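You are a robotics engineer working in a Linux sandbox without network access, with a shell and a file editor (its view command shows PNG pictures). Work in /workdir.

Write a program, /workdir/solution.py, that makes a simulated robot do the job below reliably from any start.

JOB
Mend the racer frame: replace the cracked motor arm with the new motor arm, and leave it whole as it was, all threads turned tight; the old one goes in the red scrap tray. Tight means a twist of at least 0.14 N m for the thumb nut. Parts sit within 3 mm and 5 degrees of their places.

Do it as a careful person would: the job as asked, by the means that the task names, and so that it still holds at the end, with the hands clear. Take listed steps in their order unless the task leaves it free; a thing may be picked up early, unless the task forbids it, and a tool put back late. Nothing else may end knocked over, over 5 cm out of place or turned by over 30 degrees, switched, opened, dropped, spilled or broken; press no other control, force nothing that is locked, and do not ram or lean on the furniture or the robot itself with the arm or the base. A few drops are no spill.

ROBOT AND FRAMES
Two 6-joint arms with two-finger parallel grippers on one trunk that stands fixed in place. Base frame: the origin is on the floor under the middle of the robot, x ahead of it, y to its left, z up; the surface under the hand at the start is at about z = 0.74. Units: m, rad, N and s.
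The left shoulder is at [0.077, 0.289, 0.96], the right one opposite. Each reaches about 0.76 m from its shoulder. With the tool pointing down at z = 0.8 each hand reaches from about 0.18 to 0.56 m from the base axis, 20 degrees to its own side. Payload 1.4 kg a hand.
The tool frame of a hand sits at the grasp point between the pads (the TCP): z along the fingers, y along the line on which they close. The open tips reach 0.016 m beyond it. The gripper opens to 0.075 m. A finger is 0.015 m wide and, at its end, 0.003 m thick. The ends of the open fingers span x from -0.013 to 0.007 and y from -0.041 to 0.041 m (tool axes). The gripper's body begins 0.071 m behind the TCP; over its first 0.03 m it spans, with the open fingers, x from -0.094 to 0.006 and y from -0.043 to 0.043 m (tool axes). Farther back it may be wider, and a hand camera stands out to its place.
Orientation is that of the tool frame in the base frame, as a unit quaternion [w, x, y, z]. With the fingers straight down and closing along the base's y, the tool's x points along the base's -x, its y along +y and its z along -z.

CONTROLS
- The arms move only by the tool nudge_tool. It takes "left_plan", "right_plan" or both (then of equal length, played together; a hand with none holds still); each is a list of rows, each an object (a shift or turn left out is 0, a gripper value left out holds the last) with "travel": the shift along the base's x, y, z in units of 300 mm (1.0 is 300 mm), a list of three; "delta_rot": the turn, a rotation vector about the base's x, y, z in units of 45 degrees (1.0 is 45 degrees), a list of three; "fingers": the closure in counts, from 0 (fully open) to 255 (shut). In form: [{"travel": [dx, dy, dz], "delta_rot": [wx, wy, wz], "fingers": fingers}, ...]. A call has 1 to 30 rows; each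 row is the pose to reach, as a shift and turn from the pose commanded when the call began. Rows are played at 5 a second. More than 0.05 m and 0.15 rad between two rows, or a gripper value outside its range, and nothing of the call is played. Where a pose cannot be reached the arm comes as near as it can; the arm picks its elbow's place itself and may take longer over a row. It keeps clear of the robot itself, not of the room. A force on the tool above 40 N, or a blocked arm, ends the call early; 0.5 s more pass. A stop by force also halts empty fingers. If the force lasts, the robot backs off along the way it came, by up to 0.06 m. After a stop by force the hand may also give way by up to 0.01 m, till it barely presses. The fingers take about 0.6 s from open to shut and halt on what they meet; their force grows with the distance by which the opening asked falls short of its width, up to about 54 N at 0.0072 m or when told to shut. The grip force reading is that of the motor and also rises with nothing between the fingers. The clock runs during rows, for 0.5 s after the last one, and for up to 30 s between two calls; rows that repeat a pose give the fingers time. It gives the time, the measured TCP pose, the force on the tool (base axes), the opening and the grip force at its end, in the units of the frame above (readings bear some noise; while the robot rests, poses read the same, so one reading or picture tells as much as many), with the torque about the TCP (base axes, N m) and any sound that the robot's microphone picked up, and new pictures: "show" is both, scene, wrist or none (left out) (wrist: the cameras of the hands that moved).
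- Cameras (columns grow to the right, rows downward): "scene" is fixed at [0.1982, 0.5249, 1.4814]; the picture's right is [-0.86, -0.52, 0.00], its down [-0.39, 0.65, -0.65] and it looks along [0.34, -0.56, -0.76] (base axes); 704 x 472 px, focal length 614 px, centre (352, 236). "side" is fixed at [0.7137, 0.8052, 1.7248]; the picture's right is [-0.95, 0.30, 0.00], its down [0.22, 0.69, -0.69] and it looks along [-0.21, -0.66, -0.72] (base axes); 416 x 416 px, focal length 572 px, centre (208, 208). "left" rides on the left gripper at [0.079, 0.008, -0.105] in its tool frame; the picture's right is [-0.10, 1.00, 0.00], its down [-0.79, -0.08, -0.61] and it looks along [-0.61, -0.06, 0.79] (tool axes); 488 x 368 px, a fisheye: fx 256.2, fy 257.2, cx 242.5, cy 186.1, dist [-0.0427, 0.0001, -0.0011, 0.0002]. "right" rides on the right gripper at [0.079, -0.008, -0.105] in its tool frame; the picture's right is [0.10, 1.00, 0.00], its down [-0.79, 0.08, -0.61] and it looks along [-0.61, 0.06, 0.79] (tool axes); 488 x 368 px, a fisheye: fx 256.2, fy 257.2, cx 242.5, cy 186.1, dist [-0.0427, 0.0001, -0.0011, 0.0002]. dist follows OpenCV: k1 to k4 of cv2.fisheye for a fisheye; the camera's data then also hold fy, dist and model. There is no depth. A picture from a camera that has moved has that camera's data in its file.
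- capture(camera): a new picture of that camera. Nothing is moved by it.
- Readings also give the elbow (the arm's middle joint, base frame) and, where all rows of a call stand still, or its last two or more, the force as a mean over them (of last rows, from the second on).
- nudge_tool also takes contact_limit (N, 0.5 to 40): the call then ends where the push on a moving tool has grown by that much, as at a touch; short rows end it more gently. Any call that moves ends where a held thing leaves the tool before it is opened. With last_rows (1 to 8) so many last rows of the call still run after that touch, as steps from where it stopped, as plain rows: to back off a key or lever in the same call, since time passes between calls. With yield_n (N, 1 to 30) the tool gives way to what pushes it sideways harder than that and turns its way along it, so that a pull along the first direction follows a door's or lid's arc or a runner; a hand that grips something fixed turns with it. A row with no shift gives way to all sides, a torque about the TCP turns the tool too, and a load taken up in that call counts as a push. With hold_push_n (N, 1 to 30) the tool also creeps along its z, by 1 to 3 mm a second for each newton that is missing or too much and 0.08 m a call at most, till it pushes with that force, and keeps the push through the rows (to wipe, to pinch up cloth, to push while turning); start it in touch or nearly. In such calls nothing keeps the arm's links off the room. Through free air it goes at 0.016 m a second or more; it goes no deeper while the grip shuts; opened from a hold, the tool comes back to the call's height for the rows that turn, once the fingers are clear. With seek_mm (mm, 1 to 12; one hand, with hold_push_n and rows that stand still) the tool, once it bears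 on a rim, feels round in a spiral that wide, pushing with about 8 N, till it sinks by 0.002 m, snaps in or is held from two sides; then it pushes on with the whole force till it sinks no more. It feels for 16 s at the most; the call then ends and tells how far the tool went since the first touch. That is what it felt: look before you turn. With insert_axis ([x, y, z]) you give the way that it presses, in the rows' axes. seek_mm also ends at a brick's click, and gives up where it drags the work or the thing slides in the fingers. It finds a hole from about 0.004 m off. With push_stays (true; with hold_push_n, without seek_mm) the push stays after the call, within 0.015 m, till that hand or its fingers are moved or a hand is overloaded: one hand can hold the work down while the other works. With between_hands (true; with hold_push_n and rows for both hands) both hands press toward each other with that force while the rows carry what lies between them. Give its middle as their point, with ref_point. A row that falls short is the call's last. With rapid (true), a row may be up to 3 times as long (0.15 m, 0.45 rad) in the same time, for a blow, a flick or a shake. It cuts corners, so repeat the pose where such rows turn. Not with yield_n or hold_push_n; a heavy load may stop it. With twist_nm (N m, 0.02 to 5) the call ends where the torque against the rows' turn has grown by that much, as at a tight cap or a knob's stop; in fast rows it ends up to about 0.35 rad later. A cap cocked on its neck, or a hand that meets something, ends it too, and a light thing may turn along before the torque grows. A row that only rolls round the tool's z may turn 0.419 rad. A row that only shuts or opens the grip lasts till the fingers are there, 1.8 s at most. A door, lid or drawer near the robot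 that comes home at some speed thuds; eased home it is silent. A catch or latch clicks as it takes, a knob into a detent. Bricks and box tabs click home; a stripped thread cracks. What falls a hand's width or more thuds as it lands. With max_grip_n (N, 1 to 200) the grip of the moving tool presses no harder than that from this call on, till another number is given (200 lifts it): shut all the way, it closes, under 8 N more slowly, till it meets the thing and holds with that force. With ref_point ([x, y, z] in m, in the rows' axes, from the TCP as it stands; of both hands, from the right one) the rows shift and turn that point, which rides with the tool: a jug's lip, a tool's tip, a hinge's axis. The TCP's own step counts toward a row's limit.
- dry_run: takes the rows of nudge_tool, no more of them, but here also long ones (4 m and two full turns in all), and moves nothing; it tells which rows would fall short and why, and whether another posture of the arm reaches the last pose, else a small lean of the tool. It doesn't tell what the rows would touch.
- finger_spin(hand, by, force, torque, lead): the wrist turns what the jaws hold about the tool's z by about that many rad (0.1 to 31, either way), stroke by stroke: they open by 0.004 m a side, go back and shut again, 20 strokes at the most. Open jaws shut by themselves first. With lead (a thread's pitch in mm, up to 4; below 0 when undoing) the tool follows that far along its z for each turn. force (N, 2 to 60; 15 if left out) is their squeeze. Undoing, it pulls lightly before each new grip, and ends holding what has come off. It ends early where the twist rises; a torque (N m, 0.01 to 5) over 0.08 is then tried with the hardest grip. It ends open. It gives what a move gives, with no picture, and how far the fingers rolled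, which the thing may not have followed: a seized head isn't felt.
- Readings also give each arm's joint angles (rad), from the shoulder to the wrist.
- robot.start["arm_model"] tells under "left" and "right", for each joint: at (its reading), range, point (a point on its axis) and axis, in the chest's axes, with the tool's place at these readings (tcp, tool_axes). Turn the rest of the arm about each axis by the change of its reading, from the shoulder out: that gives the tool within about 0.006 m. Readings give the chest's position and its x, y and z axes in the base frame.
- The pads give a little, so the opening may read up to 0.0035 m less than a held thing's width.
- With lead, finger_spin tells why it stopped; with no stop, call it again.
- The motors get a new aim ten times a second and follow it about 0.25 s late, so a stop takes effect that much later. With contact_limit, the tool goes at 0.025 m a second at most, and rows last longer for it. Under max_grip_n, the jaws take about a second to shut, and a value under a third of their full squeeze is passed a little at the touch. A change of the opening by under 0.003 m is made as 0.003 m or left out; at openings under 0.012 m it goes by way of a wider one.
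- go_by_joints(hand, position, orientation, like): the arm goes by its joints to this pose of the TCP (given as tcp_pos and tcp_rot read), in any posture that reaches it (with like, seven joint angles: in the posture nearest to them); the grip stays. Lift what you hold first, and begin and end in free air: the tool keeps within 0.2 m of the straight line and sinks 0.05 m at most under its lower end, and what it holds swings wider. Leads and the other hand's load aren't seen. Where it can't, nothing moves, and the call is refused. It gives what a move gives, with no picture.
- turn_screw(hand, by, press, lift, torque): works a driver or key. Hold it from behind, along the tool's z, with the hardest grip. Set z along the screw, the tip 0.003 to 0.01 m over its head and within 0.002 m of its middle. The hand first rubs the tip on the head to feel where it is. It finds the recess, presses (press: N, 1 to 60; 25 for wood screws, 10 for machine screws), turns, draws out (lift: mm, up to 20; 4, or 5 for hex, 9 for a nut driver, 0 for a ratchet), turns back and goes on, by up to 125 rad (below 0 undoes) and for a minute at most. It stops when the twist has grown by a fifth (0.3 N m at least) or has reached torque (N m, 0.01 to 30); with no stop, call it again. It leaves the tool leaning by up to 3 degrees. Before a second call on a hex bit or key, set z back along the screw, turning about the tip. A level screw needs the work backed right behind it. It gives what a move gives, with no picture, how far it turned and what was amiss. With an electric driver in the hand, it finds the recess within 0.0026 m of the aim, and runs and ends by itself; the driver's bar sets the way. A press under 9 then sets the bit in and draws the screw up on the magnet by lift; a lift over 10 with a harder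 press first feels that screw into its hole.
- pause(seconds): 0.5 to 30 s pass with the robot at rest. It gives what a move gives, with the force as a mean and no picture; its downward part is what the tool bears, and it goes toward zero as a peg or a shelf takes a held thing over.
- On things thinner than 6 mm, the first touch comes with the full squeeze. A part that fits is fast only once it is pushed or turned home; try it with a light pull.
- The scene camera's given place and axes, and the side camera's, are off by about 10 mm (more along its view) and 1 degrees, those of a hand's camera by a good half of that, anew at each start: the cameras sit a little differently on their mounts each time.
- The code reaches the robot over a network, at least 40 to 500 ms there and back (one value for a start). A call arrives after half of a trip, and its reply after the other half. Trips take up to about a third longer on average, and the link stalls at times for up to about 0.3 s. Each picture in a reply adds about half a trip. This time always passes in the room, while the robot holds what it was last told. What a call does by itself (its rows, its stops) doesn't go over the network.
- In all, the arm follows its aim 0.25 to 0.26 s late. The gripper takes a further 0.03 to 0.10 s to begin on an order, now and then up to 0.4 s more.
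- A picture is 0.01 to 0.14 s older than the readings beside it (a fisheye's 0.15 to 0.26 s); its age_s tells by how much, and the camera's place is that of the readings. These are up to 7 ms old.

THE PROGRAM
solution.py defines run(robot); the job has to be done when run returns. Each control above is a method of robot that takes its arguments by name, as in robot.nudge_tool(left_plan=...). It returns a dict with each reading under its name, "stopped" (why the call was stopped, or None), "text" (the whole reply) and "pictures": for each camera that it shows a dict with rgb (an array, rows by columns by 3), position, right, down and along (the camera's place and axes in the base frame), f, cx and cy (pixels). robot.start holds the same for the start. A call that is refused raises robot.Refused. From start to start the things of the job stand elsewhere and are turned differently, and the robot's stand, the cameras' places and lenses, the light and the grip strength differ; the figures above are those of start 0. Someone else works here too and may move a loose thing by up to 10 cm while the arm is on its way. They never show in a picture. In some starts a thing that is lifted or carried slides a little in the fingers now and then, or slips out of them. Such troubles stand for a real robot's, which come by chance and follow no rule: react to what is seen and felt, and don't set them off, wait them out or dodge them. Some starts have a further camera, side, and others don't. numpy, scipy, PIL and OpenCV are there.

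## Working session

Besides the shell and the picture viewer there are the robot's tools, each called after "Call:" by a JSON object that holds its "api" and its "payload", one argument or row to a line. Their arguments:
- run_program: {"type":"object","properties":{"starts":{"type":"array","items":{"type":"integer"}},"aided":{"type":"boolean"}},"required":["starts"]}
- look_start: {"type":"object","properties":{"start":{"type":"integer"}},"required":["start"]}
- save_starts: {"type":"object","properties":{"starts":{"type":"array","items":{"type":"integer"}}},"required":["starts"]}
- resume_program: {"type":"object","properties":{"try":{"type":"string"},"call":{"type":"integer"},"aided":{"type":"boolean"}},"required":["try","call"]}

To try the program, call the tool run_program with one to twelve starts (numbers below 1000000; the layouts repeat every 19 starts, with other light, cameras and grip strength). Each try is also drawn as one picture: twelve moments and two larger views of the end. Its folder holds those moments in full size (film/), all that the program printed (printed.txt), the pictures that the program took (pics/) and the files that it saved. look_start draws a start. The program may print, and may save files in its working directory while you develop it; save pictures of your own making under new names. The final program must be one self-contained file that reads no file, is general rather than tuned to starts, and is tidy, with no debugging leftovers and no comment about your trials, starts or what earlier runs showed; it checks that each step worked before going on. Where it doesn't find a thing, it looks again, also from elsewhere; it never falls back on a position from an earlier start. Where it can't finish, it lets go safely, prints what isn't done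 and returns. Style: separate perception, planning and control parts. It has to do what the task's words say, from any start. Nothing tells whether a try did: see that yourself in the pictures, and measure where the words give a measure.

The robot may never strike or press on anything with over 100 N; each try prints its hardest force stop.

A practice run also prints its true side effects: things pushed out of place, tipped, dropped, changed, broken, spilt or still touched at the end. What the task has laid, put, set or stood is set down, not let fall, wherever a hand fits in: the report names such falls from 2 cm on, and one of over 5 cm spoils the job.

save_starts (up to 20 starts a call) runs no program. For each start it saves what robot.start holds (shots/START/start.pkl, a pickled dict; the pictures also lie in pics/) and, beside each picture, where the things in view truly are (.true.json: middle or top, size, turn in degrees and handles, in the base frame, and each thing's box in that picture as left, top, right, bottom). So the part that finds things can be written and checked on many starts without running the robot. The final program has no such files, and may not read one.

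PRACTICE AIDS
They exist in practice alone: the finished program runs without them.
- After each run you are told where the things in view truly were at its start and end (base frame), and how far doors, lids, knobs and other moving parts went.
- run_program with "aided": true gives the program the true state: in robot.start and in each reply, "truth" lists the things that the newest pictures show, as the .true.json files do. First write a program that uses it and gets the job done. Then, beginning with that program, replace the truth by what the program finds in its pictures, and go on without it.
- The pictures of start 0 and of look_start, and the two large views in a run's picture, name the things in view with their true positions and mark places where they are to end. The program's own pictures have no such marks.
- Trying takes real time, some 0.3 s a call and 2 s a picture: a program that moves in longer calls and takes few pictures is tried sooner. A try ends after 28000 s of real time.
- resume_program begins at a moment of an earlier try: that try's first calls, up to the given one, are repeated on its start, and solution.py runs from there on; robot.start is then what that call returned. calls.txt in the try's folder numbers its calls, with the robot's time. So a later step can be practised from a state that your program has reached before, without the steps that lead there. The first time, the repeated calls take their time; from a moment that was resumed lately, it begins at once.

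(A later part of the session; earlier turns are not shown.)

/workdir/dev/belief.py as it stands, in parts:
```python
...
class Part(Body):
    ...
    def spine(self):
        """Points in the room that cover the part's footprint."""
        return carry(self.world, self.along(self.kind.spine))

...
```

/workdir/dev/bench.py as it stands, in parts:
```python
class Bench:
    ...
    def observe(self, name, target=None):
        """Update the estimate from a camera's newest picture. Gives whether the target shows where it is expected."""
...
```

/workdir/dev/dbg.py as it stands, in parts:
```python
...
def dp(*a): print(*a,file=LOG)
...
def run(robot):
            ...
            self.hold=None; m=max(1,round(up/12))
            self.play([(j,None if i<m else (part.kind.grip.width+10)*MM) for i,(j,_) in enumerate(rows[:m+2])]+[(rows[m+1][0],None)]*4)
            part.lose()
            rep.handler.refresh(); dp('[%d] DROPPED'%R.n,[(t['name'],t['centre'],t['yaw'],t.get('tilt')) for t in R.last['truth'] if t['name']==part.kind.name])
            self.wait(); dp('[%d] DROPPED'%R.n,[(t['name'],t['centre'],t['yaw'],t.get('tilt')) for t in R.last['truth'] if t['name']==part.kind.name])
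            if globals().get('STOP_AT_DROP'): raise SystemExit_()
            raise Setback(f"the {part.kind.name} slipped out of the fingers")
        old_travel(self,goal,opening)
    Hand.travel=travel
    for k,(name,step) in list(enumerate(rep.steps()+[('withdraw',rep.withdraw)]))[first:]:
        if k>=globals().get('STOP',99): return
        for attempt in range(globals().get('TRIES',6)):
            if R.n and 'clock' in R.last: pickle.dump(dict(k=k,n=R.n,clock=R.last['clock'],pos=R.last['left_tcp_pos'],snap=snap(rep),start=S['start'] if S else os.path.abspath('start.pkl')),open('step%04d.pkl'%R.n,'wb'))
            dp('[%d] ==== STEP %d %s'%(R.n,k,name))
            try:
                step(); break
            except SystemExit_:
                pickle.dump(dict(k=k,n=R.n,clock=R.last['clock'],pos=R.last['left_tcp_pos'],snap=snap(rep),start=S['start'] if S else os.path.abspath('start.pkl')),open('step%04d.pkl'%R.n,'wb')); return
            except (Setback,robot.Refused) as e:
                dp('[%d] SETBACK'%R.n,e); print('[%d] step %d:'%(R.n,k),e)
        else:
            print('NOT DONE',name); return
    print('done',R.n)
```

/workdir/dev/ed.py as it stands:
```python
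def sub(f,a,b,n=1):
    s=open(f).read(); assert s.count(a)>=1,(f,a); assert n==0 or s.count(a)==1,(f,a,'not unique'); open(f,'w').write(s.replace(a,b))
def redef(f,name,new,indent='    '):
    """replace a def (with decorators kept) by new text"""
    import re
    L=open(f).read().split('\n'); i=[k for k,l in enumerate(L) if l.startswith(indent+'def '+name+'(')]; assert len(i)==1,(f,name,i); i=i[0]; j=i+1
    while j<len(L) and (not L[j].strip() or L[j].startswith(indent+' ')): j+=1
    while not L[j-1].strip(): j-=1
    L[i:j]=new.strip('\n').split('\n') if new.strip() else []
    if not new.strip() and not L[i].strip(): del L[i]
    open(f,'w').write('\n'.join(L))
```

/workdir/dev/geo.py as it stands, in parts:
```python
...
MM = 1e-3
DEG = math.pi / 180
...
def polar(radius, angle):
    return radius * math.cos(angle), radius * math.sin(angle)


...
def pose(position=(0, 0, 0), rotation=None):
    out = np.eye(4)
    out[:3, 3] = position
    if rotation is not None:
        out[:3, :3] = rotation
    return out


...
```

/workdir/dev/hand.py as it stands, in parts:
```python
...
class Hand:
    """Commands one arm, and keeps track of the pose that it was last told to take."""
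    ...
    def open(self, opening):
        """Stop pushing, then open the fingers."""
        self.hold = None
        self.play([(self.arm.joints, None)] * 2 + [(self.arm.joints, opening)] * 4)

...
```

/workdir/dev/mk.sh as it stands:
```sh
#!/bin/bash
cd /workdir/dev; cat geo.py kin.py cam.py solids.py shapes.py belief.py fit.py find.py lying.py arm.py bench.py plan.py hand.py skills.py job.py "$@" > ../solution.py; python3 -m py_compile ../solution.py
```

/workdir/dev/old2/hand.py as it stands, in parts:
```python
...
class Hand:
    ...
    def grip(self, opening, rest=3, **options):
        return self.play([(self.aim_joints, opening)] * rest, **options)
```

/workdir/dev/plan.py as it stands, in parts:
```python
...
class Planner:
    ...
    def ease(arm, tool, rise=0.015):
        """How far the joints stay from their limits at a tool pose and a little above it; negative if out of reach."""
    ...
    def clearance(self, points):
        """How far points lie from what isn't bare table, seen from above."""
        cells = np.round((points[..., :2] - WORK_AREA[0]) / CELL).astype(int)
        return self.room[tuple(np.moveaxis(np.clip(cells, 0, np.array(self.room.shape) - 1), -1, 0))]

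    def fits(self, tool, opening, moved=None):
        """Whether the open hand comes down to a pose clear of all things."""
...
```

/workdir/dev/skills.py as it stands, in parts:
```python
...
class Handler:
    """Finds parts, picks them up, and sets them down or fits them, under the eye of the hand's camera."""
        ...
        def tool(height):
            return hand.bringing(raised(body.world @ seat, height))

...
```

Call:
{"api": "run_program", "payload": {
  "starts": [205,212,213,214,215,216,217,218,219,220,221,222],
  "aided": false
}}

```text
start 205: the program ran to its end; ended at 1354 s after 354 calls; force stops 0; side effects: none; picture: runs/034_start205/film.png
truly, at the start (base frame, m): motor arm middle [0.529, 0.101, 0.78], turned -45.0 degrees; motor arm middle [0.529, 0.199, 0.78], turned 45.0 degrees; motor arm middle [0.431, 0.199, 0.78], turned 135.0 degrees; motor arm middle [0.512, 0.337, 0.757], turned -53.0 degrees; clamp plate middle [0.48, 0.15, 0.779], turned -90.0 degrees; thumb nut middle [0.428, 0.15, 0.781], turned -90.0 degrees; thumb nut middle [0.532, 0.15, 0.781], turned -90.0 degrees; cracked motor arm middle [0.431, 0.101, 0.78], turned -135.0 degrees; red scrap tray top [0.47, -0.1, 0.744], turned -90.0 degrees; receiver box middle [0.265, 0.17, 0.755], turned -96.0 degrees; racer body middle [0.48, 0.15, 0.763], turned -90.0 degrees; scrap tray middle [0.47, -0.1, 0.754], turned -90.0 degrees
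truly, at the end (base frame, m): motor arm middle [0.528, 0.099, 0.78], turned -47.0 degrees; motor arm middle [0.529, 0.199, 0.78], turned 46.0 degrees; motor arm middle [0.432, 0.2, 0.78], turned 133.0 degrees; motor arm middle [0.43, 0.102, 0.78], turned -138.0 degrees; clamp plate middle [0.48, 0.15, 0.779], turned -91.0 degrees; thumb nut middle [0.428, 0.151, 0.781], turned -86.0 degrees; thumb nut middle [0.532, 0.149, 0.781], turned -104.0 degrees; cracked motor arm middle [0.474, -0.102, 0.761], turned -90.0 degrees; red scrap tray top [0.472, -0.098, 0.744], turned -90.0 degrees; receiver box middle [0.265, 0.17, 0.755], turned -96.0 degrees; racer body middle [0.48, 0.15, 0.763], turned -91.0 degrees; scrap tray middle [0.472, -0.098, 0.754], turned -90.0 degrees
The racer is mended.

start 212: the program ran to its end; ended at 1210 s after 324 calls; force stops 0; side effects: none; picture: runs/034_start212/film.png
truly, at the start (base frame, m): motor arm middle [0.529, 0.101, 0.78], turned -45.0 degrees; motor arm middle [0.529, 0.199, 0.78], turned 45.0 degrees; motor arm middle [0.431, 0.199, 0.78], turned 135.0 degrees; motor arm middle [0.515, 0.344, 0.757], turned -107.0 degrees; clamp plate middle [0.48, 0.15, 0.779], turned -90.0 degrees; thumb nut middle [0.428, 0.15, 0.781], turned -90.0 degrees; thumb nut middle [0.532, 0.15, 0.781], turned -90.0 degrees; cracked motor arm middle [0.431, 0.101, 0.78], turned -135.0 degrees; red scrap tray top [0.47, -0.1, 0.744], turned -90.0 degrees; receiver box middle [0.265, 0.17, 0.755], turned -96.0 degrees; racer body middle [0.48, 0.15, 0.763], turned -90.0 degrees; scrap tray middle [0.47, -0.1, 0.754], turned -90.0 degrees
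truly, at the end (base frame, m): motor arm middle [0.528, 0.1, 0.78], turned -46.0 degrees; motor arm middle [0.529, 0.199, 0.78], turned 45.0 degrees; motor arm middle [0.431, 0.2, 0.78], turned 134.0 degrees; motor arm middle [0.429, 0.102, 0.78], turned -137.0 degrees; clamp plate middle [0.479, 0.15, 0.779], turned -91.0 degrees; thumb nut middle [0.428, 0.151, 0.781], turned -85.0 degrees; thumb nut middle [0.532, 0.15, 0.781], turned -104.0 degrees; cracked motor arm middle [0.47, -0.102, 0.761], turned -90.0 degrees; red scrap tray top [0.471, -0.099, 0.744], turned -90.0 degrees; receiver box middle [0.265, 0.17, 0.755], turned -96.0 degrees; racer body middle [0.48, 0.15, 0.763], turned -91.0 degrees; scrap tray middle [0.471, -0.099, 0.754], turned -90.0 degrees
The racer is mended.

start 213: the program ran to its end; ended at 1355 s after 359 calls; force stops 0; side effects: none; picture: runs/034_start213/film.png
truly, at the start (base frame, m): motor arm middle [0.579, 0.101, 0.78], turned -45.0 degrees; motor arm middle [0.579, 0.199, 0.78], turned 45.0 degrees; motor arm middle [0.481, 0.199, 0.78], turned 135.0 degrees; motor arm middle [0.514, 0.387, 0.757], turned 166.0 degrees; clamp plate middle [0.53, 0.15, 0.779], turned -90.0 degrees; thumb nut middle [0.478, 0.15, 0.781], turned -90.0 degrees; thumb nut middle [0.582, 0.15, 0.781], turned -90.0 degrees; cracked motor arm middle [0.481, 0.101, 0.78], turned -135.0 degrees; red scrap tray top [0.52, -0.1, 0.744], turned -90.0 degrees; receiver box middle [0.315, 0.17, 0.755], turned -96.0 degrees; scrap tray middle [0.52, -0.1, 0.754], turned -90.0 degrees; racer body middle [0.53, 0.15, 0.763], turned -90.0 degrees
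truly, at the end (base frame, m): motor arm middle [0.578, 0.1, 0.78], turned -48.0 degrees; motor arm middle [0.581, 0.198, 0.78], turned 43.0 degrees; motor arm middle [0.482, 0.2, 0.78], turned 134.0 degrees; motor arm middle [0.479, 0.102, 0.78], turned -138.0 degrees; clamp plate middle [0.53, 0.15, 0.779], turned -92.0 degrees; thumb nut middle [0.478, 0.151, 0.781], turned -83.0 degrees; thumb nut middle [0.582, 0.149, 0.781], turned -126.0 degrees; cracked motor arm middle [0.528, -0.102, 0.761], turned -91.0 degrees; red scrap tray top [0.531, -0.099, 0.744], turned -90.0 degrees; receiver box middle [0.315, 0.17, 0.755], turned -96.0 degrees; racer body middle [0.53, 0.15, 0.763], turned -91.0 degrees; scrap tray middle [0.531, -0.099, 0.754], turned -90.0 degrees
The racer is mended.

start 214: the program ran to its end; ended at 1403 s after 372 calls; force stops 0; side effects: none; picture: runs/034_start214/film.png
truly, at the start (base frame, m): motor arm middle [0.579, 0.101, 0.78], turned -45.0 degrees; motor arm middle [0.579, 0.199, 0.78], turned 45.0 degrees; motor arm middle [0.481, 0.199, 0.78], turned 135.0 degrees; motor arm middle [0.444, 0.439, 0.757], turned -8.0 degrees; clamp plate middle [0.53, 0.15, 0.779], turned -90.0 degrees; thumb nut middle [0.478, 0.15, 0.781], turned -90.0 degrees; thumb nut middle [0.582, 0.15, 0.781], turned -90.0 degrees; cracked motor arm middle [0.481, 0.101, 0.78], turned -135.0 degrees; red scrap tray top [0.52, -0.1, 0.744], turned -90.0 degrees; receiver box middle [0.315, 0.17, 0.755], turned -96.0 degrees; racer body middle [0.53, 0.15, 0.763], turned -90.0 degrees; scrap tray middle [0.52, -0.1, 0.754], turned -90.0 degrees
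truly, at the end (base frame, m): motor arm middle [0.578, 0.099, 0.78], turned -48.0 degrees; motor arm middle [0.581, 0.198, 0.78], turned 43.0 degrees; motor arm middle [0.482, 0.199, 0.78], turned 135.0 degrees; motor arm middle [0.48, 0.102, 0.78], turned -137.0 degrees; clamp plate middle [0.53, 0.15, 0.779], turned -91.0 degrees; thumb nut middle [0.478, 0.151, 0.781], turned -80.0 degrees; thumb nut middle [0.582, 0.149, 0.781], turned -132.0 degrees; cracked motor arm middle [0.523, -0.103, 0.761], turned -90.0 degrees; red scrap tray top [0.522, -0.098, 0.744], turned -90.0 degrees; receiver box middle [0.315, 0.17, 0.755], turned -96.0 degrees; racer body middle [0.53, 0.15, 0.763], turned -91.0 degrees; scrap tray middle [0.522, -0.098, 0.754], turned -90.0 degrees
The racer is mended.

start 215: the program ran to its end; ended at 1380 s after 405 calls; force stops 0; side effects: none; picture: runs/034_start215/film.png
truly, at the start (base frame, m): motor arm middle [0.529, 0.051, 0.78], turned -45.0 degrees; motor arm middle [0.529, 0.149, 0.78], turned 45.0 degrees; motor arm middle [0.431, 0.149, 0.78], turned 135.0 degrees; motor arm middle [0.506, 0.385, 0.757], turned 104.0 degrees; clamp plate middle [0.48, 0.1, 0.779], turned -90.0 degrees; thumb nut middle [0.428, 0.1, 0.781], turned -90.0 degrees; thumb nut middle [0.532, 0.1, 0.781], turned -90.0 degrees; cracked motor arm middle [0.431, 0.051, 0.78], turned -135.0 degrees; red scrap tray top [0.47, -0.15, 0.744], turned -90.0 degrees; receiver box middle [0.265, 0.12, 0.755], turned -96.0 degrees; scrap tray middle [0.47, -0.15, 0.754], turned -90.0 degrees; racer body middle [0.48, 0.1, 0.763], turned -90.0 degrees
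truly, at the end (base frame, m): motor arm middle [0.527, 0.05, 0.78], turned -47.0 degrees; motor arm middle [0.529, 0.148, 0.78], turned 45.0 degrees; motor arm middle [0.432, 0.15, 0.78], turned 134.0 degrees; motor arm middle [0.43, 0.052, 0.78], turned -136.0 degrees; clamp plate middle [0.479, 0.1, 0.779], turned -90.0 degrees; thumb nut middle [0.428, 0.101, 0.781], turned -94.0 degrees; thumb nut middle [0.532, 0.099, 0.781], turned -121.0 degrees; cracked motor arm middle [0.474, -0.152, 0.761], turned -90.0 degrees; red scrap tray top [0.479, -0.15, 0.744], turned -90.0 degrees; receiver box middle [0.265, 0.12, 0.755], turned -96.0 degrees; scrap tray middle [0.479, -0.15, 0.754], turned -90.0 degrees; racer body middle [0.48, 0.1, 0.763], turned -91.0 degrees
The racer is mended.

start 216: the program ran to its end; ended at 1701 s after 459 calls; force stops 0; side effects: none; picture: runs/034_start216/film.png
truly, at the start (base frame, m): motor arm middle [0.579, 0.001, 0.78], turned -45.0 degrees; motor arm middle [0.579, 0.099, 0.78], turned 45.0 degrees; motor arm middle [0.481, 0.099, 0.78], turned 135.0 degrees; motor arm middle [0.538, 0.241, 0.757], turned 44.0 degrees; clamp plate middle [0.53, 0.05, 0.779], turned -90.0 degrees; thumb nut middle [0.478, 0.05, 0.781], turned -90.0 degrees; thumb nut middle [0.582, 0.05, 0.781], turned -90.0 degrees; cracked motor arm middle [0.481, 0.001, 0.78], turned -135.0 degrees; red scrap tray top [0.52, -0.2, 0.744], turned -90.0 degrees; receiver box middle [0.315, 0.07, 0.755], turned -96.0 degrees; racer body middle [0.53, 0.05, 0.763], turned -90.0 degrees; scrap tray middle [0.52, -0.2, 0.754], turned -90.0 degrees
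truly, at the end (base frame, m): motor arm middle [0.577, -0.001, 0.78], turned -48.0 degrees; motor arm middle [0.581, 0.098, 0.78], turned 43.0 degrees; motor arm middle [0.481, 0.099, 0.78], turned 136.0 degrees; motor arm middle [0.481, 0.001, 0.78], turned -135.0 degrees; clamp plate middle [0.53, 0.049, 0.779], turned -91.0 degrees; thumb nut middle [0.478, 0.051, 0.781], turned -105.0 degrees; thumb nut middle [0.582, 0.049, 0.781], turned -171.0 degrees; cracked motor arm middle [0.522, -0.202, 0.761], turned -87.0 degrees; red scrap tray top [0.529, -0.2, 0.744], turned -90.0 degrees; receiver box middle [0.315, 0.07, 0.755], turned -96.0 degrees; scrap tray middle [0.529, -0.2, 0.754], turned -90.0 degrees
The racer is mended.

start 217: the program ran to its end; ended at 1555 s after 433 calls; force stops 0; side effects: none; picture: runs/034_start217/film.png
truly, at the start (base frame, m): motor arm middle [0.579, 0.001, 0.78], turned -45.0 degrees; motor arm middle [0.579, 0.099, 0.78], turned 45.0 degrees; motor arm middle [0.481, 0.099, 0.78], turned 135.0 degrees; motor arm middle [0.437, 0.292, 0.757], turned -145.0 degrees; clamp plate middle [0.53, 0.05, 0.779], turned -90.0 degrees; thumb nut middle [0.478, 0.05, 0.781], turned -90.0 degrees; thumb nut middle [0.582, 0.05, 0.781], turned -90.0 degrees; cracked motor arm middle [0.481, 0.001, 0.78], turned -135.0 degrees; red scrap tray top [0.52, -0.2, 0.744], turned -90.0 degrees; receiver box middle [0.315, 0.07, 0.755], turned -96.0 degrees; scrap tray middle [0.52, -0.2, 0.754], turned -90.0 degrees; racer body middle [0.53, 0.05, 0.763], turned -90.0 degrees
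truly, at the end (base frame, m): motor arm middle [0.578, 0.0, 0.78], turned -46.0 degrees; motor arm middle [0.581, 0.098, 0.78], turned 44.0 degrees; motor arm middle [0.481, 0.099, 0.78], turned 135.0 degrees; motor arm middle [0.481, 0.001, 0.78], turned -135.0 degrees; clamp plate middle [0.53, 0.049, 0.779], turned -91.0 degrees; thumb nut middle [0.478, 0.051, 0.781], turned -95.0 degrees; thumb nut middle [0.582, 0.049, 0.781], turned -159.0 degrees; cracked motor arm middle [0.522, -0.201, 0.761], turned -89.0 degrees; red scrap tray top [0.528, -0.2, 0.744], turned -90.0 degrees; receiver box middle [0.315, 0.07, 0.755], turned -96.0 degrees; scrap tray middle [0.528, -0.2, 0.754], turned -90.0 degrees
The racer is mended.

start 218: the program ran to its end; ended at 1474 s after 378 calls; force stops 0; side effects: none; picture: runs/034_start218/film.png
truly, at the start (base frame, m): motor arm middle [0.529, 0.151, 0.78], turned -45.0 degrees; motor arm middle [0.529, 0.249, 0.78], turned 45.0 degrees; motor arm middle [0.431, 0.249, 0.78], turned 135.0 degrees; motor arm middle [0.417, 0.37, 0.757], turned -22.0 degrees; clamp plate middle [0.48, 0.2, 0.779], turned -90.0 degrees; thumb nut middle [0.428, 0.2, 0.781], turned -90.0 degrees; thumb nut middle [0.532, 0.2, 0.781], turned -90.0 degrees; cracked motor arm middle [0.431, 0.151, 0.78], turned -135.0 degrees; red scrap tray top [0.47, -0.05, 0.744], turned -90.0 degrees; receiver box middle [0.265, 0.22, 0.755], turned -96.0 degrees; scrap tray middle [0.47, -0.05, 0.754], turned -90.0 degrees; racer body middle [0.48, 0.2, 0.763], turned -90.0 degrees
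truly, at the end (base frame, m): motor arm middle [0.528, 0.15, 0.78], turned -45.0 degrees; motor arm middle [0.529, 0.249, 0.78], turned 45.0 degrees; motor arm middle [0.432, 0.25, 0.78], turned 133.0 degrees; motor arm middle [0.429, 0.152, 0.78], turned -137.0 degrees; clamp plate middle [0.479, 0.2, 0.779], turned -91.0 degrees; thumb nut middle [0.428, 0.201, 0.781], turned -89.0 degrees; thumb nut middle [0.532, 0.199, 0.781], turned -105.0 degrees; cracked motor arm middle [0.473, -0.049, 0.761], turned -90.0 degrees; red scrap tray top [0.472, -0.045, 0.744], turned -90.0 degrees; receiver box middle [0.265, 0.22, 0.755], turned -96.0 degrees; racer body middle [0.48, 0.2, 0.763], turned -91.0 degrees; scrap tray middle [0.472, -0.045, 0.754], turned -90.0 degrees
The racer is mended.

start 219: the program ran to its end; ended at 1499 s after 376 calls; force stops 0; side effects: none; picture: runs/034_start219/film.png
truly, at the start (base frame, m): motor arm middle [0.529, 0.001, 0.78], turned -45.0 degrees; motor arm middle [0.529, 0.099, 0.78], turned 45.0 degrees; motor arm middle [0.431, 0.099, 0.78], turned 135.0 degrees; motor arm middle [0.246, 0.276, 0.757], turned 63.0 degrees; clamp plate middle [0.48, 0.05, 0.779], turned -90.0 degrees; thumb nut middle [0.428, 0.05, 0.781], turned -90.0 degrees; thumb nut middle [0.532, 0.05, 0.781], turned -90.0 degrees; cracked motor arm middle [0.431, 0.001, 0.78], turned -135.0 degrees; red scrap tray top [0.47, -0.2, 0.744], turned -90.0 degrees; receiver box middle [0.265, 0.07, 0.755], turned -96.0 degrees; racer body middle [0.48, 0.05, 0.763], turned -90.0 degrees; scrap tray middle [0.47, -0.2, 0.754], turned -90.0 degrees
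truly, at the end (base frame, m): motor arm middle [0.527, -0.001, 0.78], turned -48.0 degrees; motor arm middle [0.531, 0.098, 0.78], turned 42.0 degrees; motor arm middle [0.432, 0.1, 0.78], turned 134.0 degrees; motor arm middle [0.43, 0.002, 0.78], turned -137.0 degrees; clamp plate middle [0.479, 0.049, 0.779], turned -91.0 degrees; thumb nut middle [0.428, 0.051, 0.781], turned -111.0 degrees; thumb nut middle [0.532, 0.049, 0.781], turned -140.0 degrees; cracked motor arm middle [0.465, -0.203, 0.761], turned -90.0 degrees; red scrap tray top [0.468, -0.2, 0.744], turned -90.0 degrees; scrap tray middle [0.468, -0.2, 0.754], turned -90.0 degrees; receiver box middle [0.265, 0.07, 0.755], turned -96.0 degrees; racer body middle [0.48, 0.05, 0.763], turned -91.0 degrees
Setback while putting the clamp plate back: the clamp plate was not where it was expected.
The racer is mended.

start 220: the program ran to its end; ended at 1504 s after 391 calls; force stops 0; side effects: none; picture: runs/034_start220/film.png
truly, at the start (base frame, m): motor arm middle [0.579, 0.051, 0.78], turned -45.0 degrees; motor arm middle [0.579, 0.149, 0.78], turned 45.0 degrees; motor arm middle [0.481, 0.149, 0.78], turned 135.0 degrees; motor arm middle [0.41, 0.352, 0.757], turned -131.0 degrees; clamp plate middle [0.53, 0.1, 0.779], turned -90.0 degrees; thumb nut middle [0.478, 0.1, 0.781], turned -90.0 degrees; thumb nut middle [0.582, 0.1, 0.781], turned -90.0 degrees; cracked motor arm middle [0.481, 0.051, 0.78], turned -135.0 degrees; red scrap tray top [0.52, -0.15, 0.744], turned -90.0 degrees; receiver box middle [0.315, 0.12, 0.755], turned -96.0 degrees; racer body middle [0.53, 0.1, 0.763], turned -90.0 degrees; scrap tray middle [0.52, -0.15, 0.754],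 turned -90.0 degrees
truly, at the end (base frame, m): motor arm middle [0.578, 0.05, 0.78], turned -47.0 degrees; motor arm middle [0.581, 0.148, 0.78], turned 43.0 degrees; motor arm middle [0.482, 0.149, 0.78], turned 135.0 degrees; motor arm middle [0.481, 0.051, 0.78], turned -135.0 degrees; clamp plate middle [0.531, 0.099, 0.779], turned -91.0 degrees; thumb nut middle [0.478, 0.101, 0.781], turned -88.0 degrees; thumb nut middle [0.582, 0.099, 0.781], turned -139.0 degrees; cracked motor arm middle [0.521, -0.149, 0.761], turned -90.0 degrees; red scrap tray top [0.52, -0.15, 0.744], turned -90.0 degrees; receiver box middle [0.315, 0.12, 0.755], turned -96.0 degrees; scrap tray middle [0.52, -0.15, 0.754], turned -90.0 degrees; racer body middle [0.53, 0.1, 0.763], turned -91.0 degrees
Setback while fitting the new arm: the motor arm was not where it was expected.
Setback while fitting the new arm: the motor arm was not where it was expected.
The racer is mended.

start 221: the program ran to its end; ended at 1220 s after 317 calls; force stops 0; side effects: none; picture: runs/034_start221/film.png
truly, at the start (base frame, m): motor arm middle [0.529, 0.051, 0.78], turned -45.0 degrees; motor arm middle [0.529, 0.149, 0.78], turned 45.0 degrees; motor arm middle [0.431, 0.149, 0.78], turned 135.0 degrees; motor arm middle [0.313, 0.333, 0.757], turned 179.0 degrees; clamp plate middle [0.48, 0.1, 0.779], turned -90.0 degrees; thumb nut middle [0.428, 0.1, 0.781], turned -90.0 degrees; thumb nut middle [0.532, 0.1, 0.781], turned -90.0 degrees; cracked motor arm middle [0.431, 0.051, 0.78], turned -135.0 degrees; red scrap tray top [0.47, -0.15, 0.744], turned -90.0 degrees; receiver box middle [0.265, 0.12, 0.755], turned -96.0 degrees; racer body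 middle [0.48, 0.1, 0.763], turned -90.0 degrees; scrap tray middle [0.47, -0.15, 0.754], turned -90.0 degrees; leaflet middle [0.779, 0.165, 0.873], turned -94.0 degrees
truly, at the end (base frame, m): motor arm middle [0.529, 0.05, 0.78], turned -46.0 degrees; motor arm middle [0.53, 0.148, 0.78], turned 44.0 degrees; motor arm middle [0.432, 0.15, 0.78], turned 134.0 degrees; motor arm middle [0.43, 0.052, 0.78], turned -137.0 degrees; clamp plate middle [0.481, 0.1, 0.779], turned -91.0 degrees; thumb nut middle [0.428, 0.101, 0.781], turned -97.0 degrees; thumb nut middle [0.532, 0.099, 0.781], turned -124.0 degrees; cracked motor arm middle [0.472, -0.152, 0.761], turned -88.0 degrees; red scrap tray top [0.478, -0.15, 0.744], turned -90.0 degrees; receiver box middle [0.265, 0.12, 0.755], turned -96.0 degrees; scrap tray middle [0.478, -0.15, 0.754], turned -90.0 degrees; racer body middle [0.48, 0.1, 0.763], turned -91.0 degrees
The racer is mended.

start 222: the program ran to its end; ended at 1256 s after 359 calls; force stops 0; side effects: none; picture: runs/034_start222/film.png
truly, at the start (base frame, m): motor arm middle [0.579, 0.051, 0.78], turned -45.0 degrees; motor arm middle [0.579, 0.149, 0.78], turned 45.0 degrees; motor arm middle [0.481, 0.149, 0.78], turned 135.0 degrees; motor arm middle [0.511, 0.445, 0.757], turned -68.0 degrees; clamp plate middle [0.53, 0.1, 0.779], turned -90.0 degrees; thumb nut middle [0.478, 0.1, 0.781], turned -90.0 degrees; thumb nut middle [0.582, 0.1, 0.781], turned -90.0 degrees; cracked motor arm middle [0.481, 0.051, 0.78], turned -135.0 degrees; red scrap tray top [0.52, -0.15, 0.744], turned -90.0 degrees; receiver box middle [0.315, 0.12, 0.755], turned -96.0 degrees; racer body middle [0.53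, 0.1, 0.763], turned -90.0 degrees; scrap tray middle [0.52, -0.15, 0.754], turned -90.0 degrees
truly, at the end (base frame, m): motor arm middle [0.579, 0.05, 0.78], turned -45.0 degrees; motor arm middle [0.58, 0.148, 0.78], turned 44.0 degrees; motor arm middle [0.482, 0.149, 0.78], turned 135.0 degrees; motor arm middle [0.48, 0.052, 0.78], turned -136.0 degrees; clamp plate middle [0.53, 0.1, 0.779], turned -91.0 degrees; thumb nut middle [0.478, 0.101, 0.781], turned -86.0 degrees; thumb nut middle [0.582, 0.099, 0.781], turned -152.0 degrees; cracked motor arm middle [0.522, -0.151, 0.761], turned -89.0 degrees; red scrap tray top [0.53, -0.149, 0.744], turned -90.0 degrees; receiver box middle [0.315, 0.12, 0.755], turned -96.0 degrees; scrap tray middle [0.53, -0.149, 0.754], turned -90.0 degrees; racer body middle [0.53, 0.1, 0.763], turned -91.0 degrees
The racer is mended.
```

```bash
cd /workdir/runs; cat ../dev/tq.py | head -30; awk '/-- tighten/{f=1} f' 032_start172/dbg.txt | cut -c1-200 | head -30; awk '/-- start_on_thread/{f=1} f' 032_start172/dbg.txt | grep -- "h [0-9-]\|catch" | sed 's/ tip.*) h/ h/' | cut -c1-100 | tail -24
```

```text
import re,sys,glob
for d in sorted(glob.glob('/workdir/runs/%s_*'%sys.argv[1])):
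    L=open(d+'/dbg.txt').read().split('\n'); out=[]; on=False
    for l in L:
        if '-- tighten' in l: on=True; cur=[]; out.append(cur)
        elif '====' in l or 'SETBACK' in l: on=False
        elif on:
            m=re.search(r'T \[(.*?)\]',l)
            if m: cur.append('%d'%round(100*float(m.group(1).split(',')[2])))
            m=re.search(r'thumb true \[(.*?)\] y(-?\d+)',l)
            if m: cur.append('<%s>'%m.group(2))
    sw=[re.sub(' +',' ',l.strip()) for l in L if l.strip().startswith('sweep')][-2:]
    print(d[-7:],*sw)
    for c in out: print('    ',' '.join(c[-26:]))
[347] -- tighten
[349]     T [0.03, 0.01, 0.03] F [1.4, -0.7, 0.9] w20.4 g52
[350]     T [-0.03, -0.04, -0.04] F [-0.3, -0.4, 0.5] w20.4 g51
[351]     T [0.14, -0.03, 0.03] F [0.3, -1.7, 1.0] w20.4 g51
[352]     T [0.14, 0.03, 0.07] F [0.1, -0.2, -0.2] w20.4 g51
[353]     T [0.13, 0.1, 0.1] F [1.1, -0.2, 0.8] w20.4 g51
[354]     T [0.09, 0.09, 0.14] F [0.7, -0.5, 0.1] w20.4 g51
[355]     T [0.06, 0.07, 0.15] F [0.8, -1.1, 0.2] w20.4 g52
[356]     T [0.06, 0.12, 0.23] F [-0.2, -1.0, 0.0] w20.4 g51
[357]     T [0.08, 0.09, 0.32] F [-0.3, -1.7, -1.3] w20.4 g51
[359] ok  tip [420.6 146.   60.5 -15.1] w39.2 F[1.5 0.6 0.2] racer 921/1119 (n0 92/113 plate 103/131 new 65/103) h -0.08 | thumb true [428 151  41] y-58 t0 err [-6.3 -5.  -0.1]
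[314] ok  h 5.63 | thumb true [428 151  46] y-153 t0 err [-5.6 -5.4  0.6]
[316] ok  h 5.24 | thumb true [428 151  46] y27 t0 err [-5.6 -5.6  0.2]
[317] ok  h 5.25 | thumb true [428 151  46] y27 t0 err [-5.6 -5.5  0.2]
[319] ok  h 4.71 | thumb true [428 151  45] y-153 t0 err [-5.8 -5.4  0.7]
[320] ok  h 4.73 | thumb true [428 151  45] y-153 t0 err [-5.8 -5.3  0.7]
[321] ok  h 4.73 | thumb true [428 151  45] y-153 t0 err [-5.9 -5.3  0.7]
[323] ok  h 4.25 | thumb true [428 151  45] y28 t0 err [-5.7 -5.4  0.3]
[325] ok  h 3.59 | thumb true [428 151  44] y-151 t0 err [-6.  -5.1  0.6]
[327] ok  h 2.91 | thumb true [428 151  44] y30 t0 err [-6.  -5.  -0.1]
[329] ok  h 2.30 | thumb true [428 151  43] y-148 t0 err [-6.1 -5.1  0.3]
[330] ok  h 2.32 | thumb true [428 151  43] y-148 t0 err [-6.2 -5.2  0.3]
[331] ok  h 2.33 | thumb true [428 151  43] y-148 t0 err [-6.2 -5.2  0.3]
[332] ok  h 2.36 | thumb true [428 151  43] y-148 t0 err [-6.2 -5.2  0.4]
[334] ok  h 1.86 | thumb true [428 151  43] y32 t0 err [-5.7 -5.4 -0.1]
[336] ok  h 1.42 | thumb true [428 151  42] y-147 t0 err [-5.9 -5.2  0.4]
[337] ok  h 1.43 | thumb true [428 151  42] y-147 t0 err [-5.9 -5.2  0.4]
[339] ok  h 1.01 | thumb true [428 151  42] y35 t0 err [-5.9 -5.3  0. ]
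[341] ok  h 0.46 | thumb true [428 151  41] y-143 t0 err [-5.9 -5.3  0.5]
[342] ok  h 0.47 | thumb true [428 151  41] y-143 t0 err [-6.  -5.2  0.5]
[343] ok  h 0.48 | thumb true [428 151  41] y-143 t0 err [-6.  -5.3  0.5]
[345] ok  h 0.04 | thumb true [428 151  41] y39 t0 err [-5.7 -5.3  0. ]
[346] ok  h 0.08 | thumb true [428 151  41] y39 t0 err [-5.7 -5.3  0.1]
[347] ok  h 0.09 | thumb true [428 151  41] y39 t0 err [-5.7 -5.3  0.1]
[359] ok  h -0.08 | thumb true [428 151  41] y-58 t0 err [-6.3 -5.  -0.1]
```

```bash
cd /workdir/runs; export OMP_NUM_THREADS=1; python3 - <<'E'
import cv2,glob,numpy as np
ims=[]
for r,k in (('032_start172',-1),('033_start210',-2),('034_start214',-2),('034_start216',-2)):
    f=sorted(glob.glob(r+'/pics/*left.png'))[k]; im=cv2.resize(cv2.imread(f)[60:260,140:340],None,fx=2.4,fy=2.4,interpolation=cv2.INTER_CUBIC); im=(255*(im/255)**0.65).astype(np.uint8); cv2.putText(im,r[-3:],(5,20),0,0.7,(255,255,255),2); ims.append(im)
cv2.imwrite('/workdir/v/s.png',np.hstack(ims))
E
cd ../dev; python3 tq.py 031 | cut -c1-170
```

```text
tart168 sweep [ 10. -90. 80.] sweep [ 20. -90. 40.]
     0 0 4 2 1 5 3 7 4 4 2 3 8 5 5 <-46> <-46> <-46> 9 11 20 33 <-89>
     5 4 3 8 3 7 6 4 10 7 9 <-75> 8 16 14 24 32 <-120>
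tart169 sweep [ 10. -90. 85.] sweep [ 35. -80. 35.]
     1 2 4 3 3 1 4 7 5 5 7 11 22 32 <-90>
     4 7 6 5 10 7 6 8 9 10 <-57> <-57> <-57> <-57> <-57> 11 14 6 8 14 17 17 19 23 33 <-151>
tart170 sweep [ 10. -90. 80.] sweep [ 35. -90. 40.]
     4 -1 2 4 7 0 7 4 4 4 6 5 3 2 11 <-62> <-62> 11 7 18 24 29 40 <-117>
     2 5 1 7 10 5 10 8 9 12 10 <-75> <-75> 9 11 18 23 27 38 <-131>
tart171 sweep [ 35. -75. 25.] sweep [ 35. -75. 25.]
     2 -3 2 2 4 5 7 5 4 5 10 3 5 6 8 <-55> <-55> 7 12 20 26 35 <-105>
     5 8 7 10 7 2 7 7 11 <-43> 9 16 13 19 22 37 <-107>
tart172 sweep [ 10. -90. 90.] sweep [ 10. -90. 90.]
tart173 sweep [ 10. -90. 90.] sweep [ 35. -85. 55.]
     3 5 6 6 4 5 7 8 12 22 31 <-111>
     3 7 4 8 6 9 10 7 14 8 9 11 <-99> 12 14 11 24 31 <-131>
tart174 sweep [ 10. -90. 90.] sweep [ 10. -90. 90.]
     3 4 2 3 5 6 5 4 8 14 22 36 <-126>
     9 7 12 15 15 22 28 40 <-105>
tart175 sweep [ 35. -85. 50.] sweep [ 35. -85. 50.]
     5 4 11 6 8 6 17 19 34 <-87>
     4 3 3 6 3 <42> 6 10 5 12 11 12 12 19 18 25 23 13 <-75> 19 13 26 19 17 35 <-81>
tart176 sweep [ 10. -90. 90.] sweep [ 30. -85. 50.]
     0 2 1 1 7 4 17 21 30 39 <-9>
     4 6 7 13 10 15 15 18 23 28 21 17 <-132> 16 30 28 17 35 <-136>
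tart177 sweep [ 10. -90. 80.] sweep [ 10. -90. 85.]
     3 -1 2 -4 6 7 5 3 8 4 3 2 3 3 5 <-48> <-48> <-48> 7 14 20 30 37 <-101>
     4 7 4 4 6 11 9 10 13 14 18 20 25 36 <-147>
tart178 sweep [ 10. -90. 80.] sweep [ 35. -65. 15.]
     2 5 4 6 5 1 4 6 5 5 3 8 1 3 6 <174> <174> 8 12 23 20 31 <132>
     4 4 9 11 9 6 9 <-38> <-38> <-38> <-38> <-38> 5 8 11 10 9 12 9 <-112> <-112> 15 21 28 50 <-155>
tart179 sweep [ 35. -70. 20.] sweep [ 35. -70. 20.]
     0 5 5 0 5 3 1 4 5 2 2 5 8 5 4 <-48> <-48> <-48> 8 10 13 19 32 <-101>
     4 <37> 8 7 7 9 3 8 7 9 <-52> 8 10 18 15 17 15 20 19 <-139> <-139> 28 30 21 32 <-156>
```

View /workdir/v/s.png

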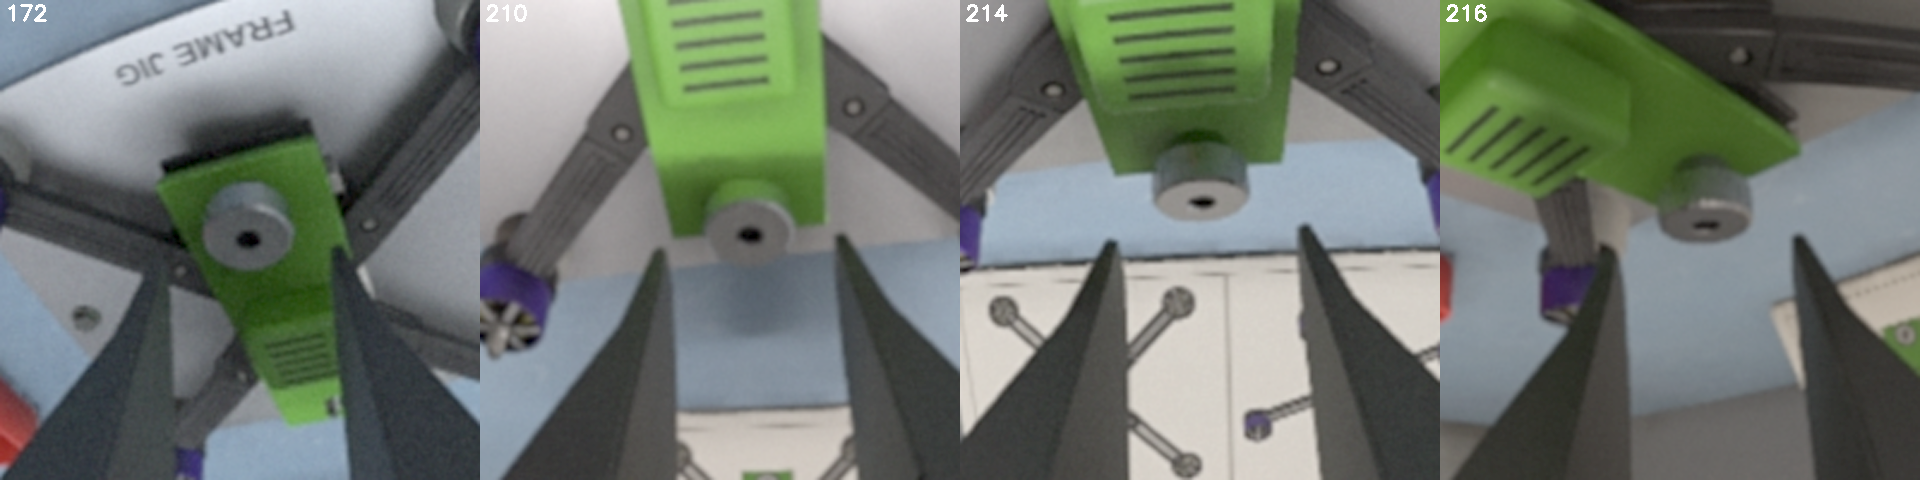

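```bash
cd /workdir/dev; python3 - <<'E'
exec(open('ed.py').read())
sub('dbg.py','''    Hand.travel=travel
''','''    Hand.travel=travel
    moves=dict(globals().get('MOVES',{}).get(int(os.getcwd().split('start')[-1]) if 'start' in os.getcwd() else -1,{})); old_close=Handler.close_in; old_check=Handler.check; SKIP=[0]
    def check(self,hand,target):
        if SKIP[0]>0: SKIP[0]-=1; self.bench.observe(hand.side); return
        old_check(self,hand,target)
    def close_in(self,hand,part,grip,tool):
        if k in moves and not part.parent:
            dist,skip=moves.pop(k); st=part.state; rng=np.random.default_rng(R.n)
            for a in rng.uniform(0,6.3,60):
                part.state=pose((*polar(dist*MM,a),0))@st
                if self.planner.clearance(part.spine()).min()>0.03 and self.planner.ease(hand.arm,tool())>0 and self.planner.fits(tool(),grip.opening): SKIP[0]=skip; dp('[%d] INJECT MOVE'%R.n,dist,round(a/DEG),skip); break
                part.state=st
        try: old_close(self,hand,part,grip,tool)
        finally: SKIP[0]=0
    Handler.check=check; Handler.close_in=close_in
''')
E
cat > opt.py <<'E'
TRIES=7
def _moves(n):
    r=np.random.default_rng(n); out={}
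    for k in (5,6,7,8):
        d=r.choice([12,20,35,60,95]); out[k]=(d,int(r.choice([0,1,1,99])) if d>=60 and k>6 else int(r.integers(2)))
    return out
MOVES={n:_moves(n) for n in range(200,300)}
E
python3 -c "
import numpy as np
exec(open('opt.py').read())
for n in (200,202,204,205,209,211,223,224): print(n,{k:(int(a),b) for k,(a,b) in MOVES[n].items()})"; ./mk.sh dv.py dbg.py opt.py
```

```text
200 {5: (12, 1), 6: (20, 1), 7: (20, 0), 8: (35, 0)}
202 {5: (12, 0), 6: (35, 0), 7: (20, 1), 8: (20, 1)}
204 {5: (60, 1), 6: (95, 1), 7: (20, 1), 8: (60, 0)}
205 {5: (35, 1), 6: (35, 0), 7: (35, 1), 8: (95, 0)}
209 {5: (60, 0), 6: (60, 1), 7: (20, 1), 8: (95, 0)}
211 {5: (12, 0), 6: (12, 0), 7: (60, 0), 8: (60, 1)}
223 {5: (20, 1), 6: (35, 0), 7: (60, 1), 8: (35, 0)}
224 {5: (95, 1), 6: (35, 0), 7: (20, 1), 8: (12, 0)}
```

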